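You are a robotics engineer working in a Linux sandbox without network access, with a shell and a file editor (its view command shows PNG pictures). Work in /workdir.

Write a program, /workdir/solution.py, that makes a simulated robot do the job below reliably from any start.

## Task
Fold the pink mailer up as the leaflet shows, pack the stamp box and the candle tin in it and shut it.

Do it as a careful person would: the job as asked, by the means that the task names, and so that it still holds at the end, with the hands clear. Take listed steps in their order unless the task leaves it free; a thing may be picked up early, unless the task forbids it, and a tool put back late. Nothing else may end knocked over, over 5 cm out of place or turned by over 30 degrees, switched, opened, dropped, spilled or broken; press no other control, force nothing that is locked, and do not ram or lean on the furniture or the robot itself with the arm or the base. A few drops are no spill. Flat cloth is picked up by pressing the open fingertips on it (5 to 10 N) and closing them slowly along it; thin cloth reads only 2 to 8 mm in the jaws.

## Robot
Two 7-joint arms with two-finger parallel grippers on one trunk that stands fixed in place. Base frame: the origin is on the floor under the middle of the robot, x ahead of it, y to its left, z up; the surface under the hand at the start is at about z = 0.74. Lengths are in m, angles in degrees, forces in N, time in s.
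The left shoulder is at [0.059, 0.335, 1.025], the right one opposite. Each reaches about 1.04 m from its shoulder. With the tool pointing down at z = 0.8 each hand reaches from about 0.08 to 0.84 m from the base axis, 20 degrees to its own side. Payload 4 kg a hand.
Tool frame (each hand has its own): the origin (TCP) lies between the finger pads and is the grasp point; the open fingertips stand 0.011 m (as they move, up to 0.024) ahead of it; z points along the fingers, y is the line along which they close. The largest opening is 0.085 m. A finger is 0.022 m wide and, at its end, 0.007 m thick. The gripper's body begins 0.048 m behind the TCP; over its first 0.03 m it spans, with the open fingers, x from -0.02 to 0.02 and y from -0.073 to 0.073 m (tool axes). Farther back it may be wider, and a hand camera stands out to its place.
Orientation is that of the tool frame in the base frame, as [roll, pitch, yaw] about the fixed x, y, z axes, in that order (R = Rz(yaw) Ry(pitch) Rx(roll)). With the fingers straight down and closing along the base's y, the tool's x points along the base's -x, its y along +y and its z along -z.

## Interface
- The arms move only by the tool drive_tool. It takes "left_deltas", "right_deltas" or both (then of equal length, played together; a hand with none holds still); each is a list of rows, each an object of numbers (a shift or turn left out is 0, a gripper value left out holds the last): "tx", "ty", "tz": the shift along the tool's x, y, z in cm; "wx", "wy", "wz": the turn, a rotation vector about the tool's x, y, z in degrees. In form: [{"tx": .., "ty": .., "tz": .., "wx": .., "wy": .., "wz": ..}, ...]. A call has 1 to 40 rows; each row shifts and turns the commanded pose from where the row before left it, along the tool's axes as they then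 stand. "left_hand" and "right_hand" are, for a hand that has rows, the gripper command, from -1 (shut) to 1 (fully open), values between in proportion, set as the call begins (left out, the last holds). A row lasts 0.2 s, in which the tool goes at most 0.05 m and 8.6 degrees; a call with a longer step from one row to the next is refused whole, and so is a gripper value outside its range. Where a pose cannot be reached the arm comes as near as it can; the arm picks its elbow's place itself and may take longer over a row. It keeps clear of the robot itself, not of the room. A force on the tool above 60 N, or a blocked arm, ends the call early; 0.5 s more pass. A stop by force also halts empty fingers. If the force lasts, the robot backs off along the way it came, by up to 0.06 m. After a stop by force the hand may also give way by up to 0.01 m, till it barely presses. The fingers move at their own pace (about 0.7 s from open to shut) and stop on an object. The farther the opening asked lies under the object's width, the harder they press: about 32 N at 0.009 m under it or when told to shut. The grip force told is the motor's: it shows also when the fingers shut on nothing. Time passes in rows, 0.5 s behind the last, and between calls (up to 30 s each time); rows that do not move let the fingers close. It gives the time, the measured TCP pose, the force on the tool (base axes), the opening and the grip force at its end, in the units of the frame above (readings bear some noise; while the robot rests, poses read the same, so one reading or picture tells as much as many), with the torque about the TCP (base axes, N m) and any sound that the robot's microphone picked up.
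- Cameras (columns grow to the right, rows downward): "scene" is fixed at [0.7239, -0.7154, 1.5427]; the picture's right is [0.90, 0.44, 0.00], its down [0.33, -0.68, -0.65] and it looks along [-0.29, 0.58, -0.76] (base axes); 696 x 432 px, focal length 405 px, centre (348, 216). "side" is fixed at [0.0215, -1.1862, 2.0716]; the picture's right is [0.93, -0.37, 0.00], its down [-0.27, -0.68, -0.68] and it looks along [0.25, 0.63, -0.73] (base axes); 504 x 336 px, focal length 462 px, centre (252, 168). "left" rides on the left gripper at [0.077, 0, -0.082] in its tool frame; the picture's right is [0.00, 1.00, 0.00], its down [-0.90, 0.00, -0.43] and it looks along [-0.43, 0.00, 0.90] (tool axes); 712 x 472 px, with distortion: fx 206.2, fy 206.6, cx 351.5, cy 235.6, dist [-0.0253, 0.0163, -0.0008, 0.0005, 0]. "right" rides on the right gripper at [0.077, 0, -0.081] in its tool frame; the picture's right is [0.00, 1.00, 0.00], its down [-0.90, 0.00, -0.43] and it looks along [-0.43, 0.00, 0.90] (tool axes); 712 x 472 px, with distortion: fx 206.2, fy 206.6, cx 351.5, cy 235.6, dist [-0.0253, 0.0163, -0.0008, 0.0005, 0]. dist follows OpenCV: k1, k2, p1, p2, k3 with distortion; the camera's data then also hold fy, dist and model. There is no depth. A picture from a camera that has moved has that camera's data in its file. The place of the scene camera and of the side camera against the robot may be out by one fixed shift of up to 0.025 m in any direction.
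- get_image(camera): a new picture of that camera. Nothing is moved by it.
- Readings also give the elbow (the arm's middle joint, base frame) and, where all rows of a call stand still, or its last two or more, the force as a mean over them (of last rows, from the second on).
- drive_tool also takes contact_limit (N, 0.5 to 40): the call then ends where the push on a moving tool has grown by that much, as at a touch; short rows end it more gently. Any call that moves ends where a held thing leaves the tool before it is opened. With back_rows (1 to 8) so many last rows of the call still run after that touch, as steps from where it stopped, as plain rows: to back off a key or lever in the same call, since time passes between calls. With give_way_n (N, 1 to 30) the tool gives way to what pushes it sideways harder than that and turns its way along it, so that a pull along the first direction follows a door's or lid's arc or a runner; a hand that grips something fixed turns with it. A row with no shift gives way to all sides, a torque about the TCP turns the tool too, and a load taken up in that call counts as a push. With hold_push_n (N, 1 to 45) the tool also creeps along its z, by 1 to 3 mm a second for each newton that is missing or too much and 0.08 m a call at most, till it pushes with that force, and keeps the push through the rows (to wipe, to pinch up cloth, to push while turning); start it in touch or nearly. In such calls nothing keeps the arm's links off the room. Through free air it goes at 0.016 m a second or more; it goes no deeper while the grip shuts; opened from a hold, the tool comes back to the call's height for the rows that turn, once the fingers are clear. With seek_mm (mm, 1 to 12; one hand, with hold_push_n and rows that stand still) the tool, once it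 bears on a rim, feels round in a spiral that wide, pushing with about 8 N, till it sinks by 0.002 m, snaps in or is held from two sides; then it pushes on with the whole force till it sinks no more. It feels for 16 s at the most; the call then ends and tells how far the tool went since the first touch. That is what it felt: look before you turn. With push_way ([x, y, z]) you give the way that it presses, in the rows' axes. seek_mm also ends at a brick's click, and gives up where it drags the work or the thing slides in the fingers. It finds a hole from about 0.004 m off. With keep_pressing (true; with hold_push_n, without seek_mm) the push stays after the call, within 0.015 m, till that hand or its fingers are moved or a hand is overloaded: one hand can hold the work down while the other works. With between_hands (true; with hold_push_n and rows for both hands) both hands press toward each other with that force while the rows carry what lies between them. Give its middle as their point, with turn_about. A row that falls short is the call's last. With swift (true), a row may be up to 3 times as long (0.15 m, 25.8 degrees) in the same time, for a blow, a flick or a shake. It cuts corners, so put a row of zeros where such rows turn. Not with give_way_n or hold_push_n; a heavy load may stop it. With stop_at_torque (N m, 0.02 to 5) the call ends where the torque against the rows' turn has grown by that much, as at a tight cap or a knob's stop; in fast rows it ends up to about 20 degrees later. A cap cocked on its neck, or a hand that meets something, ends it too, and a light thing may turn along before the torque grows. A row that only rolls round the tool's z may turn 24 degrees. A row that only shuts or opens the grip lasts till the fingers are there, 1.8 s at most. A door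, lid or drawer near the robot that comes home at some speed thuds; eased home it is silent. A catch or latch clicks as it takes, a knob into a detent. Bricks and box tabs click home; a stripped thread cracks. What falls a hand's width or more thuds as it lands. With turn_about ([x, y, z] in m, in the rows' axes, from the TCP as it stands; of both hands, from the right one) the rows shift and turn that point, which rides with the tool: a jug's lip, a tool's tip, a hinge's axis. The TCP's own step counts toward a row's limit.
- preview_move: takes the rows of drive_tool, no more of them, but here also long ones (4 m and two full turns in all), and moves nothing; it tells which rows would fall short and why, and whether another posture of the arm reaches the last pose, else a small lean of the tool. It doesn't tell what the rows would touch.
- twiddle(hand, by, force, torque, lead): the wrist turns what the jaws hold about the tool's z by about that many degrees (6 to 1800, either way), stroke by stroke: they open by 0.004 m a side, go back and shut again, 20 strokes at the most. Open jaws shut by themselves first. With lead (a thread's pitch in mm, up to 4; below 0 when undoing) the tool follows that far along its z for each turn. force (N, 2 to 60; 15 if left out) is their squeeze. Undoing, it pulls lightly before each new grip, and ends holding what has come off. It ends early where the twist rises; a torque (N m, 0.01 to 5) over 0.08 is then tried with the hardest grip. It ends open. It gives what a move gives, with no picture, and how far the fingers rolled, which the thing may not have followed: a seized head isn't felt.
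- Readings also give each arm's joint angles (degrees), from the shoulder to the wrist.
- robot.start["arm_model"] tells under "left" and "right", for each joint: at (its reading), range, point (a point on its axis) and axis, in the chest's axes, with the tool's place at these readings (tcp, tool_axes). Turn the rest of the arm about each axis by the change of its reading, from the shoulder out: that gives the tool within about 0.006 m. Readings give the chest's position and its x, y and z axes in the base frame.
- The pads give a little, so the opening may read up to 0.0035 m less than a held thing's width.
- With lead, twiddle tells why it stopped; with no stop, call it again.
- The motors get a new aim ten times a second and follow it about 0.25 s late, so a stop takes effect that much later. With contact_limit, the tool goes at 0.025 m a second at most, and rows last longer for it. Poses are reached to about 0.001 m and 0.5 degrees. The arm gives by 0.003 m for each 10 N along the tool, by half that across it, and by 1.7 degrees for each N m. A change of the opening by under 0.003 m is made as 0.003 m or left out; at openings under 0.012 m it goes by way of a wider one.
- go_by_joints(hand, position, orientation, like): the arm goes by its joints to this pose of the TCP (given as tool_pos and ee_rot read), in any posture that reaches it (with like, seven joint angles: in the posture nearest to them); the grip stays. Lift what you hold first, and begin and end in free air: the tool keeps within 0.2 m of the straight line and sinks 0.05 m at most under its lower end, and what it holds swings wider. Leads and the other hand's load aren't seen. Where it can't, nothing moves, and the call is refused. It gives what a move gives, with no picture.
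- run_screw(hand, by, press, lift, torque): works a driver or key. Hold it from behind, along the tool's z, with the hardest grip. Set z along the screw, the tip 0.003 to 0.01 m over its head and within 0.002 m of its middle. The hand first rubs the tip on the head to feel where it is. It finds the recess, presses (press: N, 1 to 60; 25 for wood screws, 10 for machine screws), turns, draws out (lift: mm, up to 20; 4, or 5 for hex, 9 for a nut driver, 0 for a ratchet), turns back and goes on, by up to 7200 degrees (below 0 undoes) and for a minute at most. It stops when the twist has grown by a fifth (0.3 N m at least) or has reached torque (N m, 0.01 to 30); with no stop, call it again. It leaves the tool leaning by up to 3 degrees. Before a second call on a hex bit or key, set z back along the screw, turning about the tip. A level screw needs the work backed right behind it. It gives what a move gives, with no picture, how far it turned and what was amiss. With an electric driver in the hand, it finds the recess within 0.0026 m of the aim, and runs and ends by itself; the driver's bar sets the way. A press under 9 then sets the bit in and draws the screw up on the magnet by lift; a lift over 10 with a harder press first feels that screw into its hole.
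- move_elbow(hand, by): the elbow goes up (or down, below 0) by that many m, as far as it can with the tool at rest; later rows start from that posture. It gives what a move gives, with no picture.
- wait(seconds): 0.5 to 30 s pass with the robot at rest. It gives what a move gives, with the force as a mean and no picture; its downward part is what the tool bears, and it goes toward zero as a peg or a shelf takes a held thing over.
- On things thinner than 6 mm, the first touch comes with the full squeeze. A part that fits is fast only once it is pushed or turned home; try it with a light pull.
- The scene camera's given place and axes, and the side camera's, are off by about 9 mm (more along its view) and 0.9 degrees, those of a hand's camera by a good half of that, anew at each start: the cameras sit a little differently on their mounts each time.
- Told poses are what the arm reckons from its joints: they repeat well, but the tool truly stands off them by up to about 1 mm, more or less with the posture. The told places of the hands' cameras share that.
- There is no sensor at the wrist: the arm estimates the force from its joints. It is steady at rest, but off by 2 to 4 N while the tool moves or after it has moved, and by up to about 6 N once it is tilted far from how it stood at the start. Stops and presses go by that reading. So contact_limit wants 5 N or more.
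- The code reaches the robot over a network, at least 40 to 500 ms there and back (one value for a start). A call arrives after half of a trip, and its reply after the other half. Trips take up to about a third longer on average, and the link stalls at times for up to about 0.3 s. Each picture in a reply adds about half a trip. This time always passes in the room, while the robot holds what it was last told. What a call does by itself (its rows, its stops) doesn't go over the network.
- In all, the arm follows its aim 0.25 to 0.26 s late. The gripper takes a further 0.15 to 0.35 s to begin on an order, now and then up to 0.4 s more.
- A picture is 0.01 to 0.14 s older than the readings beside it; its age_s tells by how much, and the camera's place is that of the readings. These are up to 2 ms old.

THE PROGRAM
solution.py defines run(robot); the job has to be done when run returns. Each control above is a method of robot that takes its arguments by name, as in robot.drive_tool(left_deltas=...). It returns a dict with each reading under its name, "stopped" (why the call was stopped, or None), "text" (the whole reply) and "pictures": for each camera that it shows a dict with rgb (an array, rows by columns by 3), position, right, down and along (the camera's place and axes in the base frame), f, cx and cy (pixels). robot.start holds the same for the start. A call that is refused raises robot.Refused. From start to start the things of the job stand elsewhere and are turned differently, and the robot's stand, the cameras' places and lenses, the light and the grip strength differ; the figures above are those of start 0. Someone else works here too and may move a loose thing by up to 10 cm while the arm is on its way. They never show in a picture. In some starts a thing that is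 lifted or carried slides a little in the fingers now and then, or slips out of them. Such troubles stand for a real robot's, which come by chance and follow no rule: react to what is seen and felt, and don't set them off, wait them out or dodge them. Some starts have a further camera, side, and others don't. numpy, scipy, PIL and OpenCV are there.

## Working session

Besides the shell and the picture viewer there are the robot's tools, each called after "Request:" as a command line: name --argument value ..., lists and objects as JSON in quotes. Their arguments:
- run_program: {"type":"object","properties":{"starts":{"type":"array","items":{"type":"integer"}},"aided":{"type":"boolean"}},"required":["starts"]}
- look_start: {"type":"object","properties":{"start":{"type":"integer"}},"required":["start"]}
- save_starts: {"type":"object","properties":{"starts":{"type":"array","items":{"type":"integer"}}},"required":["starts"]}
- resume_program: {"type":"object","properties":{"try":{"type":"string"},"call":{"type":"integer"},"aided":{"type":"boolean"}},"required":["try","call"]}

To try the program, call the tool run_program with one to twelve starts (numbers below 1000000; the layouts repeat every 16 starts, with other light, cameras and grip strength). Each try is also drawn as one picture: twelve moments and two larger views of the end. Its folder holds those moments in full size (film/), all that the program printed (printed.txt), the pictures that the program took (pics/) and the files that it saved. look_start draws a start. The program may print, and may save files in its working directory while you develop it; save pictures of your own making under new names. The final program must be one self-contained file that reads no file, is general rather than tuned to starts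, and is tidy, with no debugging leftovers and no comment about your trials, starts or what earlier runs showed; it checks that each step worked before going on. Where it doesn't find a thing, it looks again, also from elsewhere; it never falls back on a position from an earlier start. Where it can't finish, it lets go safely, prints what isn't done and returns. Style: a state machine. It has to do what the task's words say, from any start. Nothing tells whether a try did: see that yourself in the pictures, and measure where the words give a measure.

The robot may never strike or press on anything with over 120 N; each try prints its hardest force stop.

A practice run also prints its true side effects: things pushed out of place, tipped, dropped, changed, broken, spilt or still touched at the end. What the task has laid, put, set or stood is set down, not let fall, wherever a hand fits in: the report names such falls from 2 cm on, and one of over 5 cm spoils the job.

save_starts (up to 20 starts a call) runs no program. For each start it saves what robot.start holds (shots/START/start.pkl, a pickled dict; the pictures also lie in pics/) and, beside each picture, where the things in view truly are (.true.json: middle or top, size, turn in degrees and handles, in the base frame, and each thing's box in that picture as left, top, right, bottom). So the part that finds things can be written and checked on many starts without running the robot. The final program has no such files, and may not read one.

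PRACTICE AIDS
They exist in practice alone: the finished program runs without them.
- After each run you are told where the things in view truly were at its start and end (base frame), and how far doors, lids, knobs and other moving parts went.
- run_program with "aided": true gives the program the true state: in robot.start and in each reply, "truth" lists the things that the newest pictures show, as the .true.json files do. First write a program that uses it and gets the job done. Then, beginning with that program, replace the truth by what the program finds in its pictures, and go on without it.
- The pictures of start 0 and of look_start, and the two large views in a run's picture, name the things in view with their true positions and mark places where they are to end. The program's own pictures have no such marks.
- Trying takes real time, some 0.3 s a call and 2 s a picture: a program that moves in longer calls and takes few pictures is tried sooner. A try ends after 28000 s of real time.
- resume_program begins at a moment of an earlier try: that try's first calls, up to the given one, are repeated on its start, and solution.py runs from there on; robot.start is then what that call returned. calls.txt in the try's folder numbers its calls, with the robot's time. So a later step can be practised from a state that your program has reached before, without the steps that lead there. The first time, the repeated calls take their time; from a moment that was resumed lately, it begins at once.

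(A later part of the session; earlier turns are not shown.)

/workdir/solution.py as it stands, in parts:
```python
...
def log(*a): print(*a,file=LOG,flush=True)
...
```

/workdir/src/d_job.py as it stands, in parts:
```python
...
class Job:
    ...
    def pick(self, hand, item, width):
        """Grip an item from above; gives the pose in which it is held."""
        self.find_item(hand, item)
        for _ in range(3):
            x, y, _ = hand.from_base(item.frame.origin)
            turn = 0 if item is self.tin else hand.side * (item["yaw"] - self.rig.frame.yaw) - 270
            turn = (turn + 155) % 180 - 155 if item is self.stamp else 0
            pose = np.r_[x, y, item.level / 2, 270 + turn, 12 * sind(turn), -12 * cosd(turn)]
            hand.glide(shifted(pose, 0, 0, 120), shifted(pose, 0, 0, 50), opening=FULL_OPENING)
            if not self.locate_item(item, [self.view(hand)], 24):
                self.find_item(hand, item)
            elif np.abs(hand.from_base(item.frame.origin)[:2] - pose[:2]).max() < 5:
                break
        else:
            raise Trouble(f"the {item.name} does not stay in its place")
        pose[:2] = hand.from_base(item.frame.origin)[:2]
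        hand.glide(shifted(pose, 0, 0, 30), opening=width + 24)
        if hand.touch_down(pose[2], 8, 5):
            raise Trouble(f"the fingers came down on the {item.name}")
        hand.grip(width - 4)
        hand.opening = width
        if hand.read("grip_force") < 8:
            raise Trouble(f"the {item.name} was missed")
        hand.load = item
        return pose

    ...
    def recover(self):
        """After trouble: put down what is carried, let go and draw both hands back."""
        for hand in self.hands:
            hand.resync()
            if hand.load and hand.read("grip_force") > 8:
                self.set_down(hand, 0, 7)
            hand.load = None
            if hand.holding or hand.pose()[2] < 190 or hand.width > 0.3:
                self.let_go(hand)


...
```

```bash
            return False
        parts += [f"{hand.name} front ear", f"{hand.name} back ear"]
        mailer.state.update(dict.fromkeys(parts, 90.0))
        job.locked.update(parts)
        return True

    yield State("find the things", job.survey, lambda: True)
    for item, width in ((stamp, STAMP_WIDTH), (tin, TIN_WIDTH)):
        yield State(f"put the {item.name} aside", partial(job.put_aside, item, width), partial(job.is_aside, item))
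    yield State("look", job.look, lambda: True)
    yield State("lift the front wall", job.lift_front_wall, folded(25, "front wall"))
    for hand in (right, left):
        yield State(f"lift the {hand.name} inner wall", partial(job.lift_inner_wall, hand),
                    folded(20, f"{hand.name} inner wall"))
    yield State("lift the flap", job.lift_flap, folded(25, "flap"))
    yield State("raise the back wall", job.raise_back_wall, folded(60, "back wall"))
    yield State("overfold the back wall", job.overfold_back_wall, folded(80, "back wall"))
    yield State("overfold the front wall", job.overfold_front_wall, folded(80, "front wall"))
    for hand in (left, right):
        for end, name in ((1, "back"), (-1, "front")):
            yield State(f"fold the {hand.name} {name} ear", partial(job.fold_ear, hand, end),
                        folded(82, f"{hand.name} {name} ear"))
    yield State("straighten the walls", job.straighten_walls, folded(85, "front wall", "back wall"))
    for hand in (right, left):
        yield State(f"raise the {hand.name} side wall", partial(job.raise_side_wall, hand),
                    folded(35, f"{hand.name} outer wall"))
        yield State(f"roll the {hand.name} side wall", partial(job.roll_side_wall, hand), partial(latched, hand))
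    yield State("pack the stamp box", partial(job.pack, stamp, STAMP_WIDTH, 15), partial(job.is_packed, stamp))
    yield State("shove the stamp box", job.shove_stamp_box,
                lambda: mailer.frame.from_base(stamp.frame.origin)[0] > 42)
    yield State("pack the candle tin", partial(job.pack, tin, TIN_WIDTH, -19), partial(job.is_packed, tin))
    yield State("look", job.look, lambda: True)
    yield State("fold the flap", job.fold_flap, folded(50, "flap"))
    for hand in (right, left):
        yield State(f"fold the {hand.name} wing", partial(job.fold_wing, hand), folded(85, f"{hand.name} wing"))
    yield State("shut the lid", job.shut_lid, folded(84, "lid"))

E
python3 - <<'E'
p='/workdir/src/c_vision.py'; s=open(p).read()
a=s.index('def scan('); b=s.index('def measure_table')
s=s[:a]+'''def scan(thing, views, crease, expected):
    """Set a crease to the angle at which the edges match best; a tie goes to the expected one."""
    angles = np.arange(-20.0, 131, 4)
    scores = -np.minimum(np.abs(angles - expected), 20) / 20
    for number, thing.state[crease] in enumerate(angles):
        for view in views:
            drops = edge_drops(thing, view, 2)[-1]
            scores[number] += np.nansum(np.clip(drops.max(1), 0, 0.6) - 0.25)
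    thing.state[crease] = angles[scores.argmax()]


'''+s[b:]
open(p,'w').write(s)
E
cat > dev/hooks.py <<'E'

# ======== dev hooks ========
import pickle, time as _time, traceback, os
np.set_printoptions(precision=1,suppress=True,linewidth=220)
LOG=open('log.txt','w')
def log(*a): print(*a,file=LOG,flush=True)
SHORT={'front wall':'F','back wall':'B','lid':'Lid','tuck flap':'T','left front ear':'lfe','right front ear':'rfe','left back ear':'lbe','right back ear':'rbe','left outer wall':'lo','right outer wall':'ro','left wall top':'lt','right wall top':'rt','left inner wall':'li','right inner wall':'ri','left lid wing':'lw','right lid wing':'rw'}
MINE={k:k.replace('tuck ','').replace('lid wing','wing') for k in SHORT}
class Spy:
    def __init__(s,r):
        s.r=r; s.start=r.start; s.Refused=r.Refused; s.n=N0; s.T={}; s.pics=[]; s.last=r.start; s.job=None; s.note(r.start); s.calls=open('trace.txt','w')
    def note(s,r):
        s.seen={t['name']:t for t in r.get('truth',[])}; s.T.update(s.seen)
    def angles(s):
        T=s.seen
        return ' '.join(f"{v}={T['pink mailer '+k]['now']:.0f}" for k,v in SHORT.items() if 'pink mailer '+k in T and abs(T['pink mailer '+k]['now'])>1.5)
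    def compare(s):
        j=s.job; m=j.mailer; T=s.seen; o=f"at {m['x']:.0f},{m['y']:.0f},{m['yaw']:.1f}"
        if 'pink mailer' in T:
            t=T['pink mailer']; o+=f" err {m['x']-t['centre'][0]*1000:.0f},{m['y']-t['centre'][1]*1000:.0f},{wrap(m['yaw']-t['yaw']):.1f}"+(f" TILT {t['tilt']}" if t['tilt'] else '')
        for k,v in SHORT.items():
            a=m[MINE[k]]; t=T.get('pink mailer '+k,{}).get('now')
            if abs(a)>4 or (t is not None and abs(t)>3): o+=f" {v}={a:.0f}"+('' if t is None else f"/{t:.0f}"+('!' if abs(a-t)>8 else ''))
        return o
    def item(s,it):
        t=s.seen.get(it.name); o=f"{it.name} {it['x']:.0f},{it['y']:.0f} in box {s.job.mailer.frame.from_base(it.frame.origin)[:2].round()}"
        return o+(f" err {it['x']-t['centre'][0]*1000:.0f},{it['y']-t['centre'][1]*1000:.0f},{wrap(it['yaw']-t['yaw'],180)*(it is s.job.stamp):.0f} z{t['centre'][2]*1000:.0f} tilt{t['tilt']}" if t else '')
    def __getattr__(s,name):
        def f(**k):
            s.n+=1
            r=getattr(s.r,name)(**k); s.note(r)
            if name=='get_image':
                s.pics.append(dict(n=s.n,cam=k['camera'],truth=dict(s.seen),state=dict(s.job.mailer.state),locked=set(s.job.locked)))
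                print(f"[{s.n}] pic {k['camera']}",file=s.calls,flush=True)
            else:
                s.last=r; st=[x.name for x in traceback.extract_stack() if x.filename.endswith('solution.py')]
                hs=[h for h in('left','right') if h+'_deltas' in k or k.get('hand')==h]; m=s.seen.get('pink mailer'); rig=s.job.rig; o=''
                if not hs: hs=[h for h in('left','right')]
                for h in hs:
                    H=getattr(rig,h); keep=rig.reading; rig.reading=r; o+=f" {h[0]}:{H.tip.round().astype(int)} F{H.force.round().astype(int)} w{H.width:.1f}"+(f" g{r[h+'_grip_force']:.0f}" if H.width>20 and r[h+'_grip_force']>2 else '')+f" j{np.round(r[h+'_joint angles']).astype(int)}".replace('  ',' ').replace('  ',' '); rig.reading=keep
                at=m and f"{rig.frame.from_base(np.array(m['centre'])*1000)[:2].round().astype(int)} {wrap(m['yaw']-rig.frame.yaw):.0f} {m['tilt'] or ''}"
                snd=[t for t in r['text'].split('\n') if 'heard' in t]
                print(f"[{s.n}] {r['time']:.0f}s {'>'.join(x for x in st[-6:-1] if x not in('call','move','glide','f','run','dev_run','stay'))}{o} | {s.angles()} | {at} {r['stopped'] or ''} {snd or ''}",file=s.calls,flush=True)
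            return r
        return f
def snapshot(job):
    return dict(things=[dict(t.state) for t in (job.mailer,job.stamp,job.tin)],mounts=[dict(m) for m in job.mounts.values()],locked=sorted(job.locked),edge=job.table_edge,obstacle=job.obstacle,hands=[(h.opening,h.holding) for h in job.hands])
def restore(job,S):
    for t,v in zip((job.mailer,job.stamp,job.tin),S['things']): t.state.update(v)
    for m,v in zip(job.mounts.values(),S['mounts']): m.update({int(k):x for k,x in v.items()})
    job.locked.update(S['locked']); job.table_edge=S['edge']; job.obstacle=S['obstacle']
    for h,v in zip(job.hands,S['hands']): h.opening,h.holding=v
    job.face_mailer()
_fit=fit; LASTFIT=[None]
def fit(*a,**k):
    LASTFIT[0]=_fit(*a,**k); return LASTFIT[0]
_lm=Job.locate_mailer
def _lm2(job,views,creases):
    r=_lm(job,views,creases); s=job.rig.robot; log(f"   [{s.n}] look {len(views)} {LASTFIT[0]} {'' if r else 'FAILED '}{s.compare()}"); return r
Job.locate_mailer=_lm2
_li=Job.locate_item
def _li2(job,item,views,reach):
    r=_li(job,item,views,reach); s=job.rig.robot; log(f"   [{s.n}] item {LASTFIT[0]} {'' if r else 'FAILED '}{s.item(item)}"); return r
Job.locate_item=_li2
def dev_run(robot,first=None,last=None,S=None,tries=TRIES):
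    import json
    spy=Spy(robot); job=Job(spy); spy.job=job; states=list(states_of(job)); snaps={}
    names=[s.goal for s in states]; i=0
    if S: restore(job,S); i=first
    fails=0
    try:
        while i<len(states):
            st=states[i]; snaps[spy.n]=dict(snapshot(job),i=i,goal=st.goal); json.dump(snaps,open('snaps.json','w'))
            log(f"[{spy.n}] {job.rig.reading['time']:.0f}s STATE {i} {st.goal}")
            try:
                if fails and i: job.look()
                st.act(); ok=st.reached()
                if not ok: log('   NOT REACHED')
            except Trouble as e:
                log(f'   [{spy.n}] TROUBLE',e); ok=False
                if fails+1<tries: job.recover()
            if i==0: log('   table',job.table_edge,job.obstacle,job.mailer['z'],spy.compare())
            if ok:
                if st.goal==last: break
                i+=1; fails=0
            else:
                fails+=1
                if fails>=tries: log('GAVE UP'); break
        else: log('ALL DONE',job.rig.reading['time'],spy.compare())
        snaps[spy.n]=dict(snapshot(job),i=i+1,goal='end'); json.dump(snaps,open('snaps.json','w'))
    except Exception:
        log(traceback.format_exc())
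    pickle.dump(dict(pics=spy.pics,mounts=snapshot(job)['mounts']),open('data.pkl','wb'))
E
cat > dev/mk <<'E'
#!/usr/bin/env python3
"""dev/mk [last=goal] [tries=n] [from=RUN:CALL]"""
import sys,json,glob,py_compile
A=dict(a.split('=',1) for a in sys.argv[1:]); W='/workdir/'
s=''.join(open(W+f'src/{f}.py').read().rstrip('\n')+'\n\n\n' for f in('a_head','b_arms','c_vision','d_job'))
S=None; n=0
if 'from' in A:
    r,n=A['from'].split(':'); S=json.load(open(W+f'runs/{r}/snaps.json'))[n]; print(S['goal'])
s+=f'N0={n}\n'+open(W+'dev/hooks.py').read()
s+=f"\ndef run(robot):\n    dev_run(robot,{int(A.get('state',S['i'])) if S else None},{A.get('last')!r},{S!r},{A.get('tries',2)})\n"
open(W+'solution.py','w').write(s); py_compile.compile(W+'solution.py',doraise=True)
E
chmod +x dev/mk; dev/mk "last=lift the flap"; python3 -m pyflakes solution.py 2>/dev/null | head; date
```

```text
[6] grip r:[228.3 171.9  11.7] F[-1.1  1.5  1.7] | F=90 B=89 lo=90 ro=90 lt=89 rt=84 li=90 ri=96 | at [ 0. -0.] -91.0 
0.0477 7.2
--
[21] grip l:[-289.9 -113.9   14.7] F[-0.1 -0.5 -0.3] | F=90 B=89 lo=90 ro=90 lt=89 rt=84 li=90 ri=96 | at [ 7. -0.] -91.0 
0.055 17.8
[9] set r:[15.4  4.3 14.9] F[-0.8 -1.7  0.6] | F=90 B=89 lo=90 ro=90 lt=89 rt=84 li=90 ri=96 | at [ 
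[24] set l:[-18.9   3.6  17.5] F[-0.7 -1.3  0.1] | F=90 B=89 lo=90 ro=90 lt=89 rt=84 li=90 ri=96 | a
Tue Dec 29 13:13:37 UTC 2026
```

```bash
cd /workdir; sed -i 's/hand.read("grip_force") < 8/hand.read("grip_force") < 3/; s/hand.read("grip_force") > 8/hand.read("grip_force") > 3/; /if pose\[3\] != 270:/,+1d' src/d_job.py; dev/mk "last=overfold the front wall"
```

```text
(no output)
```

Request:
run_program --starts '[0,1,4]' --aided true

```text
start 0: the program ran to its end; ended at 312 s after 158 calls; force stops 0; side effects: order box is still touched; picture: runs/037_start0/film.png
truly, at the start (base frame, m): pink mailer middle [0.541, -0.041, 0.741], turned -126.0 degrees; stamp box middle [0.538, -0.492, 0.751], turned 23.0 degrees; pink mailer inside top [0.544, -0.044, 0.743], turned -126.0 degrees; candle tin middle [0.422, 0.251, 0.753], turned 154.0 degrees; pink mailer left front ear middle [0.541, 0.098, 0.741], turned to -0.0 degrees (shut 90.0, open 0.0); pink mailer right lid wing middle [0.611, -0.223, 0.741], turned to 0.0 degrees (shut 90.0, open 0.0); pink mailer right back ear middle [0.54, -0.18, 0.741], turned to 0.0 degrees (shut 90.0, open 0.0); pink mailer right inner wall middle [0.426, -0.198, 0.741], turned to -0.0 degrees (shut 90.0, open 0.0); pink mailer right wall top middle [0.446, -0.17, 0.741], turned to -0.0 degrees (shut 90.0, open 0.0); pink mailer left wall top middle [0.635, 0.088, 0.741], turned to -0.0 degrees (shut 90.0, open 0.0); pink mailer left inner wall middle [0.655, 0.115, 0.741], turned to -0.0 degrees (shut 90.0, open 0.0); pink mailer left outer wall middle [0.614, 0.06, 0.741], turned to -0.0 degrees (shut 90.0, open 0.0); pink mailer right outer wall middle [0.467, -0.142, 0.741], turned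 to -0.0 degrees (shut 90.0, open 0.0); pink mailer front wall middle [0.474, 0.007, 0.741], turned to 0.0 degrees (shut 90.0, open 0.0); pink mailer lid middle [0.673, -0.138, 0.741], turned to -0.0 degrees (shut 90.0, open 0.0); pink mailer left back ear middle [0.673, 0.001, 0.741], turned to 0.0 degrees (shut 90.0, open 0.0)
truly, at the end (base frame, m): pink mailer middle [0.492, 0.002, 0.741], turned -90.0 degrees; stamp box middle [0.538, -0.492, 0.751], turned 23.0 degrees; pink mailer inside top [0.496, 0.002, 0.743], turned -90.0 degrees; candle tin middle [0.443, 0.421, 0.753], turned 154.0 degrees; pink mailer back wall middle [0.575, 0.002, 0.742], turned to 0.0 degrees (shut 90.0, open 0.0); pink mailer left back ear middle [0.574, 0.115, 0.742], turned to 0.1 degrees (shut 90.0, open 0.0); pink mailer left outer wall middle [0.492, 0.127, 0.742], turned to 0.0 degrees (shut 90.0, open 0.0); pink mailer front wall middle [0.421, 0.002, 0.766], turned to 51.8 degrees (shut 90.0, open 0.0); pink mailer left front ear middle [0.422, 0.115, 0.765], turned to 0.0 degrees (shut 90.0, open 0.0); pink mailer left wall top middle [0.492, 0.162, 0.742], turned to 0.2 degrees (shut 90.0, open 0.0); pink mailer lid middle [0.656, 0.002, 0.742], turned to -0.0 degrees (shut 90.0, open 0.0); pink mailer left lid wing middle [0.657, 0.107, 0.742], turned to 0.0 degrees (shut 90.0, open 0.0); pink mailer right back ear middle [0.573, -0.111, 0.742], turned to 0.0 degrees (shut 90.0, open 0.0); pink mailer right outer wall middle [0.492, -0.123, 0.742], turned to 0.0 degrees (shut 90.0, open 0.0); pink mailer left inner wall middle [0.492, 0.196, 0.742], turned to 0.0 degrees (shut 90.0, open 0.0); pink mailer right front ear middle [0.422, -0.11, 0.765], turned to 0.0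 degrees (shut 90.0, open 0.0)
truly, parts that move: pink mailer left front ear turns from 90 (shut) to 0 (open) degrees: -0 at the start, -0 to -0 on the way, 0 at the end; pink mailer right lid wing turns from 90 (shut) to 0 (open) degrees: 0 at the start, 0 to 0 on the way, 0 at the end; pink mailer right back ear turns from 90 (shut) to 0 (open) degrees: 0 at the start, 0 to 0 on the way, 0 at the end; pink mailer right inner wall turns from 90 (shut) to 0 (open) degrees: -0 at the start, -0 to -0 on the way, 0 at the end; pink mailer right wall top turns from 90 (shut) to 0 (open) degrees: -0 at the start, -0 to 0.2 on the way, 0.2 at the end; pink mailer left wall top turns from 90 (shut) to 0 (open) degrees: -0 at the start, -0 to 0.2 on the way, 0.2 at the end; pink mailer left inner wall turns from 90 (shut) to 0 (open) degrees: -0 at the start, -0 to -0 on the way, 0 at the end; pink mailer left outer wall turns from 90 (shut) to 0 (open) degrees: -0 at the start, -0 to -0 on the way, 0 at the end

start 1: the program ran to its end; ended at 139 s after 46 calls; force stops 0; side effects: none; picture: runs/037_start1/film.png
truly, at the start (base frame, m): pink mailer middle [0.435, -0.005, 0.741], turned -168.0 degrees; stamp box middle [0.44, -0.518, 0.751], turned 160.0 degrees; pink mailer inside top [0.436, -0.009, 0.743], turned -168.0 degrees; candle tin middle [0.352, 0.171, 0.753], turned -23.0 degrees; pink mailer tuck flap middle [0.485, -0.242, 0.741], turned to -0.0 degrees (shut 90.0, open 0.0); pink mailer left front ear middle [0.528, 0.098, 0.741], turned to -0.0 degrees (shut 90.0, open 0.0); pink mailer front wall middle [0.418, 0.076, 0.741], turned to 0.0 degrees (shut 90.0, open 0.0); pink mailer lid middle [0.469, -0.166, 0.741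], turned to -0.0 degrees (shut 90.0, open 0.0); pink mailer left outer wall middle [0.557, 0.021, 0.741], turned to -0.0 degrees (shut 90.0, open 0.0); pink mailer left wall top middle [0.591, 0.028, 0.741], turned to -0.0 degrees (shut 90.0, open 0.0); pink mailer right lid wing middle [0.366, -0.188, 0.741], turned to 0.0 degrees (shut 90.0, open 0.0); pink mailer left inner wall middle [0.624, 0.035, 0.741], turned to -0.0 degrees (shut 90.0, open 0.0); pink mailer left lid wing middle [0.571, -0.144, 0.741], turned to 0.0 degrees (shut 90.0, open 0.0); pink mailer left back ear middle [0.562, -0.062, 0.741], turned to 0.0 degrees (shut 90.0, open 0.0); pink mailer right front ear middle [0.308, 0.051, 0.741], turned to -0.0 degrees (shut 90.0, open 0.0); pink mailer back wall middle [0.452, -0.087, 0.741], turned to -0.0 degrees (shut 90.0, open 0.0)
truly, at the end (base frame, m): pink mailer middle [0.435, -0.005, 0.741], turned -168.0 degrees; stamp box middle [0.44, -0.518, 0.751], turned 160.0 degrees; pink mailer inside top [0.436, -0.009, 0.743], turned -168.0 degrees; candle tin middle [0.352, 0.171, 0.753], turned -23.0 degrees; pink mailer left lid wing middle [0.571, -0.144, 0.741], turned to 0.0 degrees (shut 90.0, open 0.0); pink mailer left front ear middle [0.528, 0.098, 0.741], turned to -0.0 degrees (shut 90.0, open 0.0); pink mailer left back ear middle [0.562, -0.062, 0.741], turned to 0.0 degrees (shut 90.0, open 0.0); pink mailer lid middle [0.469, -0.166, 0.741], turned to -0.0 degrees (shut 90.0, open 0.0); pink mailer left wall top middle [0.591, 0.028, 0.741], turned to -0.0 degrees (shut 90.0, open 0.0); pink mailer left outer wall middle [0.557, 0.021, 0.741], turned to -0.0 degrees (shut 90.0, open 0.0); pink mailer back wall middle [0.452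, -0.087, 0.741], turned to -0.0 degrees (shut 90.0, open 0.0); pink mailer left inner wall middle [0.624, 0.035, 0.741], turned to -0.0 degrees (shut 90.0, open 0.0); pink mailer tuck flap middle [0.485, -0.242, 0.741], turned to -0.0 degrees (shut 90.0, open 0.0); pink mailer front wall middle [0.418, 0.076, 0.741], turned to 0.0 degrees (shut 90.0, open 0.0); pink mailer right lid wing middle [0.366, -0.188, 0.741], turned to 0.0 degrees (shut 90.0, open 0.0); leaflet middle [0.815, 0.012, 0.873], turned -84.0 degrees
truly, parts that move: pink mailer tuck flap turns from 90 (shut) to 0 (open) degrees: -0 at the start, -0 to -0 on the way, -0 at the end; pink mailer left front ear turns from 90 (shut) to 0 (open) degrees: -0 at the start, -0 to -0 on the way, -0 at the end; pink mailer front wall turns from 90 (shut) to 0 (open) degrees: 0 at the start, 0 to 0 on the way, 0 at the end; pink mailer lid turns from 90 (shut) to 0 (open) degrees: -0 at the start, -0 to -0 on the way, -0 at the end; pink mailer left outer wall turns from 90 (shut) to 0 (open) degrees: -0 at the start, -0 to -0 on the way, -0 at the end; pink mailer left wall top turns from 90 (shut) to 0 (open) degrees: -0 at the start, -0 to -0 on the way, -0 at the end; pink mailer right lid wing turns from 90 (shut) to 0 (open) degrees: 0 at the start, 0 to 0 on the way, 0 at the end; pink mailer left inner wall turns from 90 (shut) to 0 (open) degrees: -0 at the start, -0 to -0 on the way, -0 at the end

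start 4: the program ran to its end; ended at 326 s after 148 calls; force stops 0; side effects: order box is still touched; picture: runs/037_start4/film.png
truly, at the start (base frame, m): pink mailer middle [0.443, -0.052, 0.741], turned -134.0 degrees; stamp box middle [0.534, -0.404, 0.751], turned -114.0 degrees; pink mailer inside top [0.446, -0.055, 0.743], turned -134.0 degrees; candle tin middle [0.364, 0.223, 0.753], turned -179.0 degrees; pink mailer left front ear middle [0.463, 0.085, 0.741], turned to -0.0 degrees (shut 90.0, open 0.0); pink mailer left inner wall middle [0.578, 0.087, 0.741], turned to -0.0 degrees (shut 90.0, open 0.0); pink mailer left wall top middle [0.555, 0.062, 0.741], turned to -0.0 degrees (shut 90.0, open 0.0); pink mailer left outer wall middle [0.53, 0.037, 0.741], turned to -0.0 degrees (shut 90.0, open 0.0); pink mailer right lid wing middle [0.488, -0.242, 0.741], turned to 0.0 degrees (shut 90.0, open 0.0); pink mailer left back ear middle [0.58, -0.028, 0.741], turned to 0.0 degrees (shut 90.0, open 0.0); pink mailer front wall middle [0.384, 0.006, 0.741], turned to 0.0 degrees (shut 90.0, open 0.0); pink mailer right back ear middle [0.423, -0.19, 0.741], turned to 0.0 degrees (shut 90.0, open 0.0); pink mailer right inner wall middle [0.308, -0.191, 0.741], turned to -0.0 degrees (shut 90.0, open 0.0); pink mailer right wall top middle [0.332, -0.167, 0.741], turned to -0.0 degrees (shut 90.0, open 0.0); pink mailer right outer wall middle [0.356, -0.142, 0.741], turned to -0.0 degrees (shut 90.0, open 0.0); pink mailer lid middle [0.561, -0.167, 0.741], turned to -0.0 degrees (shut 90.0, open 0.0)
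truly, at the end (base frame, m): pink mailer middle [0.402, 0.006, 0.741], turned -90.0 degrees; stamp box middle [0.534, -0.404, 0.751], turned -114.0 degrees; pink mailer inside top [0.406, 0.006, 0.743], turned -90.0 degrees; candle tin middle [0.365, 0.42, 0.753], turned -179.0 degrees; pink mailer back wall middle [0.485, 0.006, 0.742], turned to 0.0 degrees (shut 90.0, open 0.0); pink mailer left back ear middle [0.483, 0.119, 0.742], turned to 0.0 degrees (shut 90.0, open 0.0); pink mailer left outer wall middle [0.401, 0.131, 0.742], turned to 0.0 degrees (shut 90.0, open 0.0); pink mailer front wall middle [0.331, 0.005, 0.766], turned to 50.4 degrees (shut 90.0, open 0.0); pink mailer left front ear middle [0.331, 0.118, 0.765], turned to 0.0 degrees (shut 90.0, open 0.0); pink mailer left wall top middle [0.401, 0.165, 0.742], turned to 0.2 degrees (shut 90.0, open 0.0); pink mailer lid middle [0.567, 0.007, 0.742], turned to -0.0 degrees (shut 90.0, open 0.0); pink mailer left lid wing middle [0.566, 0.112, 0.742], turned to 0.0 degrees (shut 90.0, open 0.0); pink mailer right back ear middle [0.484, -0.106, 0.742], turned to 0.0 degrees (shut 90.0, open 0.0); pink mailer right outer wall middle [0.403, -0.119, 0.742], turned to 0.0 degrees (shut 90.0, open 0.0); pink mailer left inner wall middle [0.401, 0.199, 0.742], turned to 0.0 degrees (shut 90.0, open 0.0); pink mailer right front ear middle [0.332, -0.107, 0.765], turned to 0.0 degrees (shut 90.0, open 0.0)
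truly, parts that move: pink mailer left front ear turns from 90 (shut) to 0 (open) degrees: -0 at the start, -0 to -0 on the way, 0 at the end; pink mailer left inner wall turns from 90 (shut) to 0 (open) degrees: -0 at the start, -0 to -0 on the way, 0 at the end; pink mailer left wall top turns from 90 (shut) to 0 (open) degrees: -0 at the start, -0 to 0.2 on the way, 0.2 at the end; pink mailer left outer wall turns from 90 (shut) to 0 (open) degrees: -0 at the start, -0 to -0 on the way, 0 at the end; pink mailer right lid wing turns from 90 (shut) to 0 (open) degrees: 0 at the start, 0 to 0 on the way, 0 at the end; pink mailer left back ear turns from 90 (shut) to 0 (open) degrees: 0 at the start, 0 to 0 on the way, 0 at the end; pink mailer front wall turns from 90 (shut) to 0 (open) degrees: 0 at the start, 0 to 103.3 on the way, 50.4 at the end; pink mailer right back ear turns from 90 (shut) to 0 (open) degrees: 0 at the start, 0 to 0 on the way, 0 at the end
```

```bash
cd /workdir; for s in 0 1 4; do echo == $s; cut -c1-170 runs/037_start$s/log.txt; done; tail -8 runs/037_start4/trace.txt | cut -c1-250
```

```text
== 0
[0] 0s STATE 0 find the things
   [23] item (221, 247) stamp box 538,-493 in box [365. 264.] err -0,-1,-0 z751 tilt0
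   [23] item (233, 244) candle tin 421,249 in box [-165. -267.] err -1,-2,0 z753 tilt0
   table 352.0 788.0 739.6921420754269 at 540,-42,-126.2 err -1,-1,-0.2
[23] 51s STATE 1 put the stamp box aside
[23] 51s STATE 2 put the candle tin aside
   [25] item (36, 36) candle tin 421,250 in box [-166. -268.] err -1,-1,0 z753 tilt0
   [27] item (36, 36) candle tin 421,250 in box [-166. -269.] err -1,-1,0 z753 tilt0
   [39] item (36, 36) candle tin 443,420 in box [-316. -351.] err -0,-1,0 z753 tilt0
[39] 103s STATE 3 look
   [46] look 2 (489, 512) at 540,-42,-126.2 err -1,-1,-0.2
[46] 109s STATE 4 lift the front wall
   [65] look 2 (494, 515) at 489,-2,-125.3 err -1,-1,-0.3
   [80] look 2 (498, 521) at 485,-2,-92.9 err -0,-1,0.1 ri=-5/0
   [99] look 2 (495, 534) at 501,-1,-90.6 err -0,-1,0.4 li=-5/0 ri=-4/0
   [113] look 1 (229, 243) at 501,-0,-90.6 err -0,-0,0.4 ro=4/0 li=-5/0 ri=-8
   [124] TROUBLE the left hand fell short of its pose
[129] 269s STATE 4 lift the front wall
   [139] look 2 (433, 548) at 494,0,-90.3 err -0,-1,-0.3 F=-13/46! lfe=15/0! rfe=11/0! ri=-5/0
   [149] look 1 (175, 236) at 492,0,-90.4 err -2,-1,-0.4 F=-12/46! lfe=16/0! rfe=11/0! ri=-6
   [158] TROUBLE the left hand fell short of its pose
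GAVE UP
== 1
[0] 0s STATE 0 find the things
   [23] item (127, 449) FAILED stamp box 500,0 in box [-66.   8.] err 60,518,20 z751 tilt0
   [23] TROUBLE the stamp box was not found
   table None None 739.0258501071786 at 434,-5,-168.1 err -1,-0,-0.1
[23] 51s STATE 0 find the things
   [46] item (108, 451) FAILED stamp box 500,0 in box [-66.   8.] err 60,518,20 z751 tilt0
   [46] TROUBLE the stamp box was not found
   table None None 739.381124654323 at 434,-5,-168.1 err -1,-0,-0.1
GAVE UP
== 4
[0] 0s STATE 0 find the things
   [23] item (190, 212) stamp box 532,-403 in box [188. 309.] err -2,1,-0 z751 tilt0
   [23] item (207, 246) candle tin 364,223 in box [-142. -247.] err 0,-0,-0 z753 tilt0
   table 252.0 704.0 740.3789867155543 at 442,-52,-134.3 err -1,0,-0.3
[23] 61s STATE 1 put the stamp box aside
[23] 61s STATE 2 put the candle tin aside
   [25] item (36, 36) candle tin 363,223 in box [-142. -249.] err -1,0,-0 z753 tilt0
   [27] item (36, 36) candle tin 362,223 in box [-141. -249.] err -2,0,-0 z753 tilt0
   [39] item (36, 36) candle tin 364,420 in box [-283. -386.] err -1,0,-0 z753 tilt0
[39] 118s STATE 3 look
   [46] look 2 (472, 486) at 442,-52,-134.3 err -1,0,-0.3
[46] 127s STATE 4 lift the front wall
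   [65] look 2 (487, 505) at 407,-1,-133.4 err -0,1,-0.4
   [80] look 2 (474, 495) at 401,-1,-91.3 err -1,-0,-0.3 li=-4/0 ri=-4/-0
   [95] look 2 (479, 500) at 410,1,-90.0 err -1,-0,-0.0 ri=-5/-0
   [105] look 1 (218, 224) at 410,1,-90.0 err -1,-0,0.0 ro=5/0 ri=-8
   [116] TROUBLE the left hand fell short of its pose
[120] 282s STATE 4 lift the front wall
   [130] look 2 (402, 508) at 405,4,-89.9 err -1,-0,0.1 F=-15/45! lfe=16/0! rfe=15/0! ri=-5/-0
   [139] look 1 (142, 201) at 404,4,-90.0 err -2,-0,0.0 F=-14/45! lfe=18/0! rfe=13/0! ri=-6
   [148] TROUBLE the left hand fell short of its pose
GAVE UP
[141] 311s lift_edge r:[ -22 -132    8] F[1 0 1] w0.0 j[ 33 45 -36 110 39 38 87] | F=45 | [0 2] -0   
[142] 313s lift_edge>touch_down r:[ -22 -132    0] F[ 3 -1  0] w0.0 j[ 34 46 -35 111 40 37 86] | F=45 | [0 2] -0  stopped in row 8 (right hand): the force on the tool changed by as much as was asked; the commanded pose now lies on the row's line, as 
[143] 314s lift_front_wall>lift_edge r:[ -22 -125    0] F[ 3 -1  2] w0.0 j[ 33 46 -36 110 40 38 87] | F=45 | [0 2] -0   
[144] 316s lift_edge r:[ -22 -107    0] F[ 2 -2  2] w0.0 j[ 31 47 -36 108 40 39 90] | F=51 | [0 2] -0   
[145] 318s lift_front_wall>lift_edge r:[-22 -71  26] F[ 1 -2  1] w0.0 j[ 26 47 -39 102 37 46 96] | F=84 | [0 2] -0   
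[146] 321s lift_front_wall>lift_edge r:[-22 -51  49] F[ 2 -4  1] w0.0 j[ 24 46 -41 99 35 50 100] | F=103 | [0 2] -0   
[147] 324s lift_edge r:[ -23 -111   97] F[2 3 0] w0.0 j[ 26 38 -45 104 31 53 96] | F=50 | [0 2] -0   
[148] 326s relax>yield_to l:[23 27  8] F[0 2 9] w0.0 j[ 3 49 -22 106 -31 30 -78] | F=50 | [-2 -2] -0   
```

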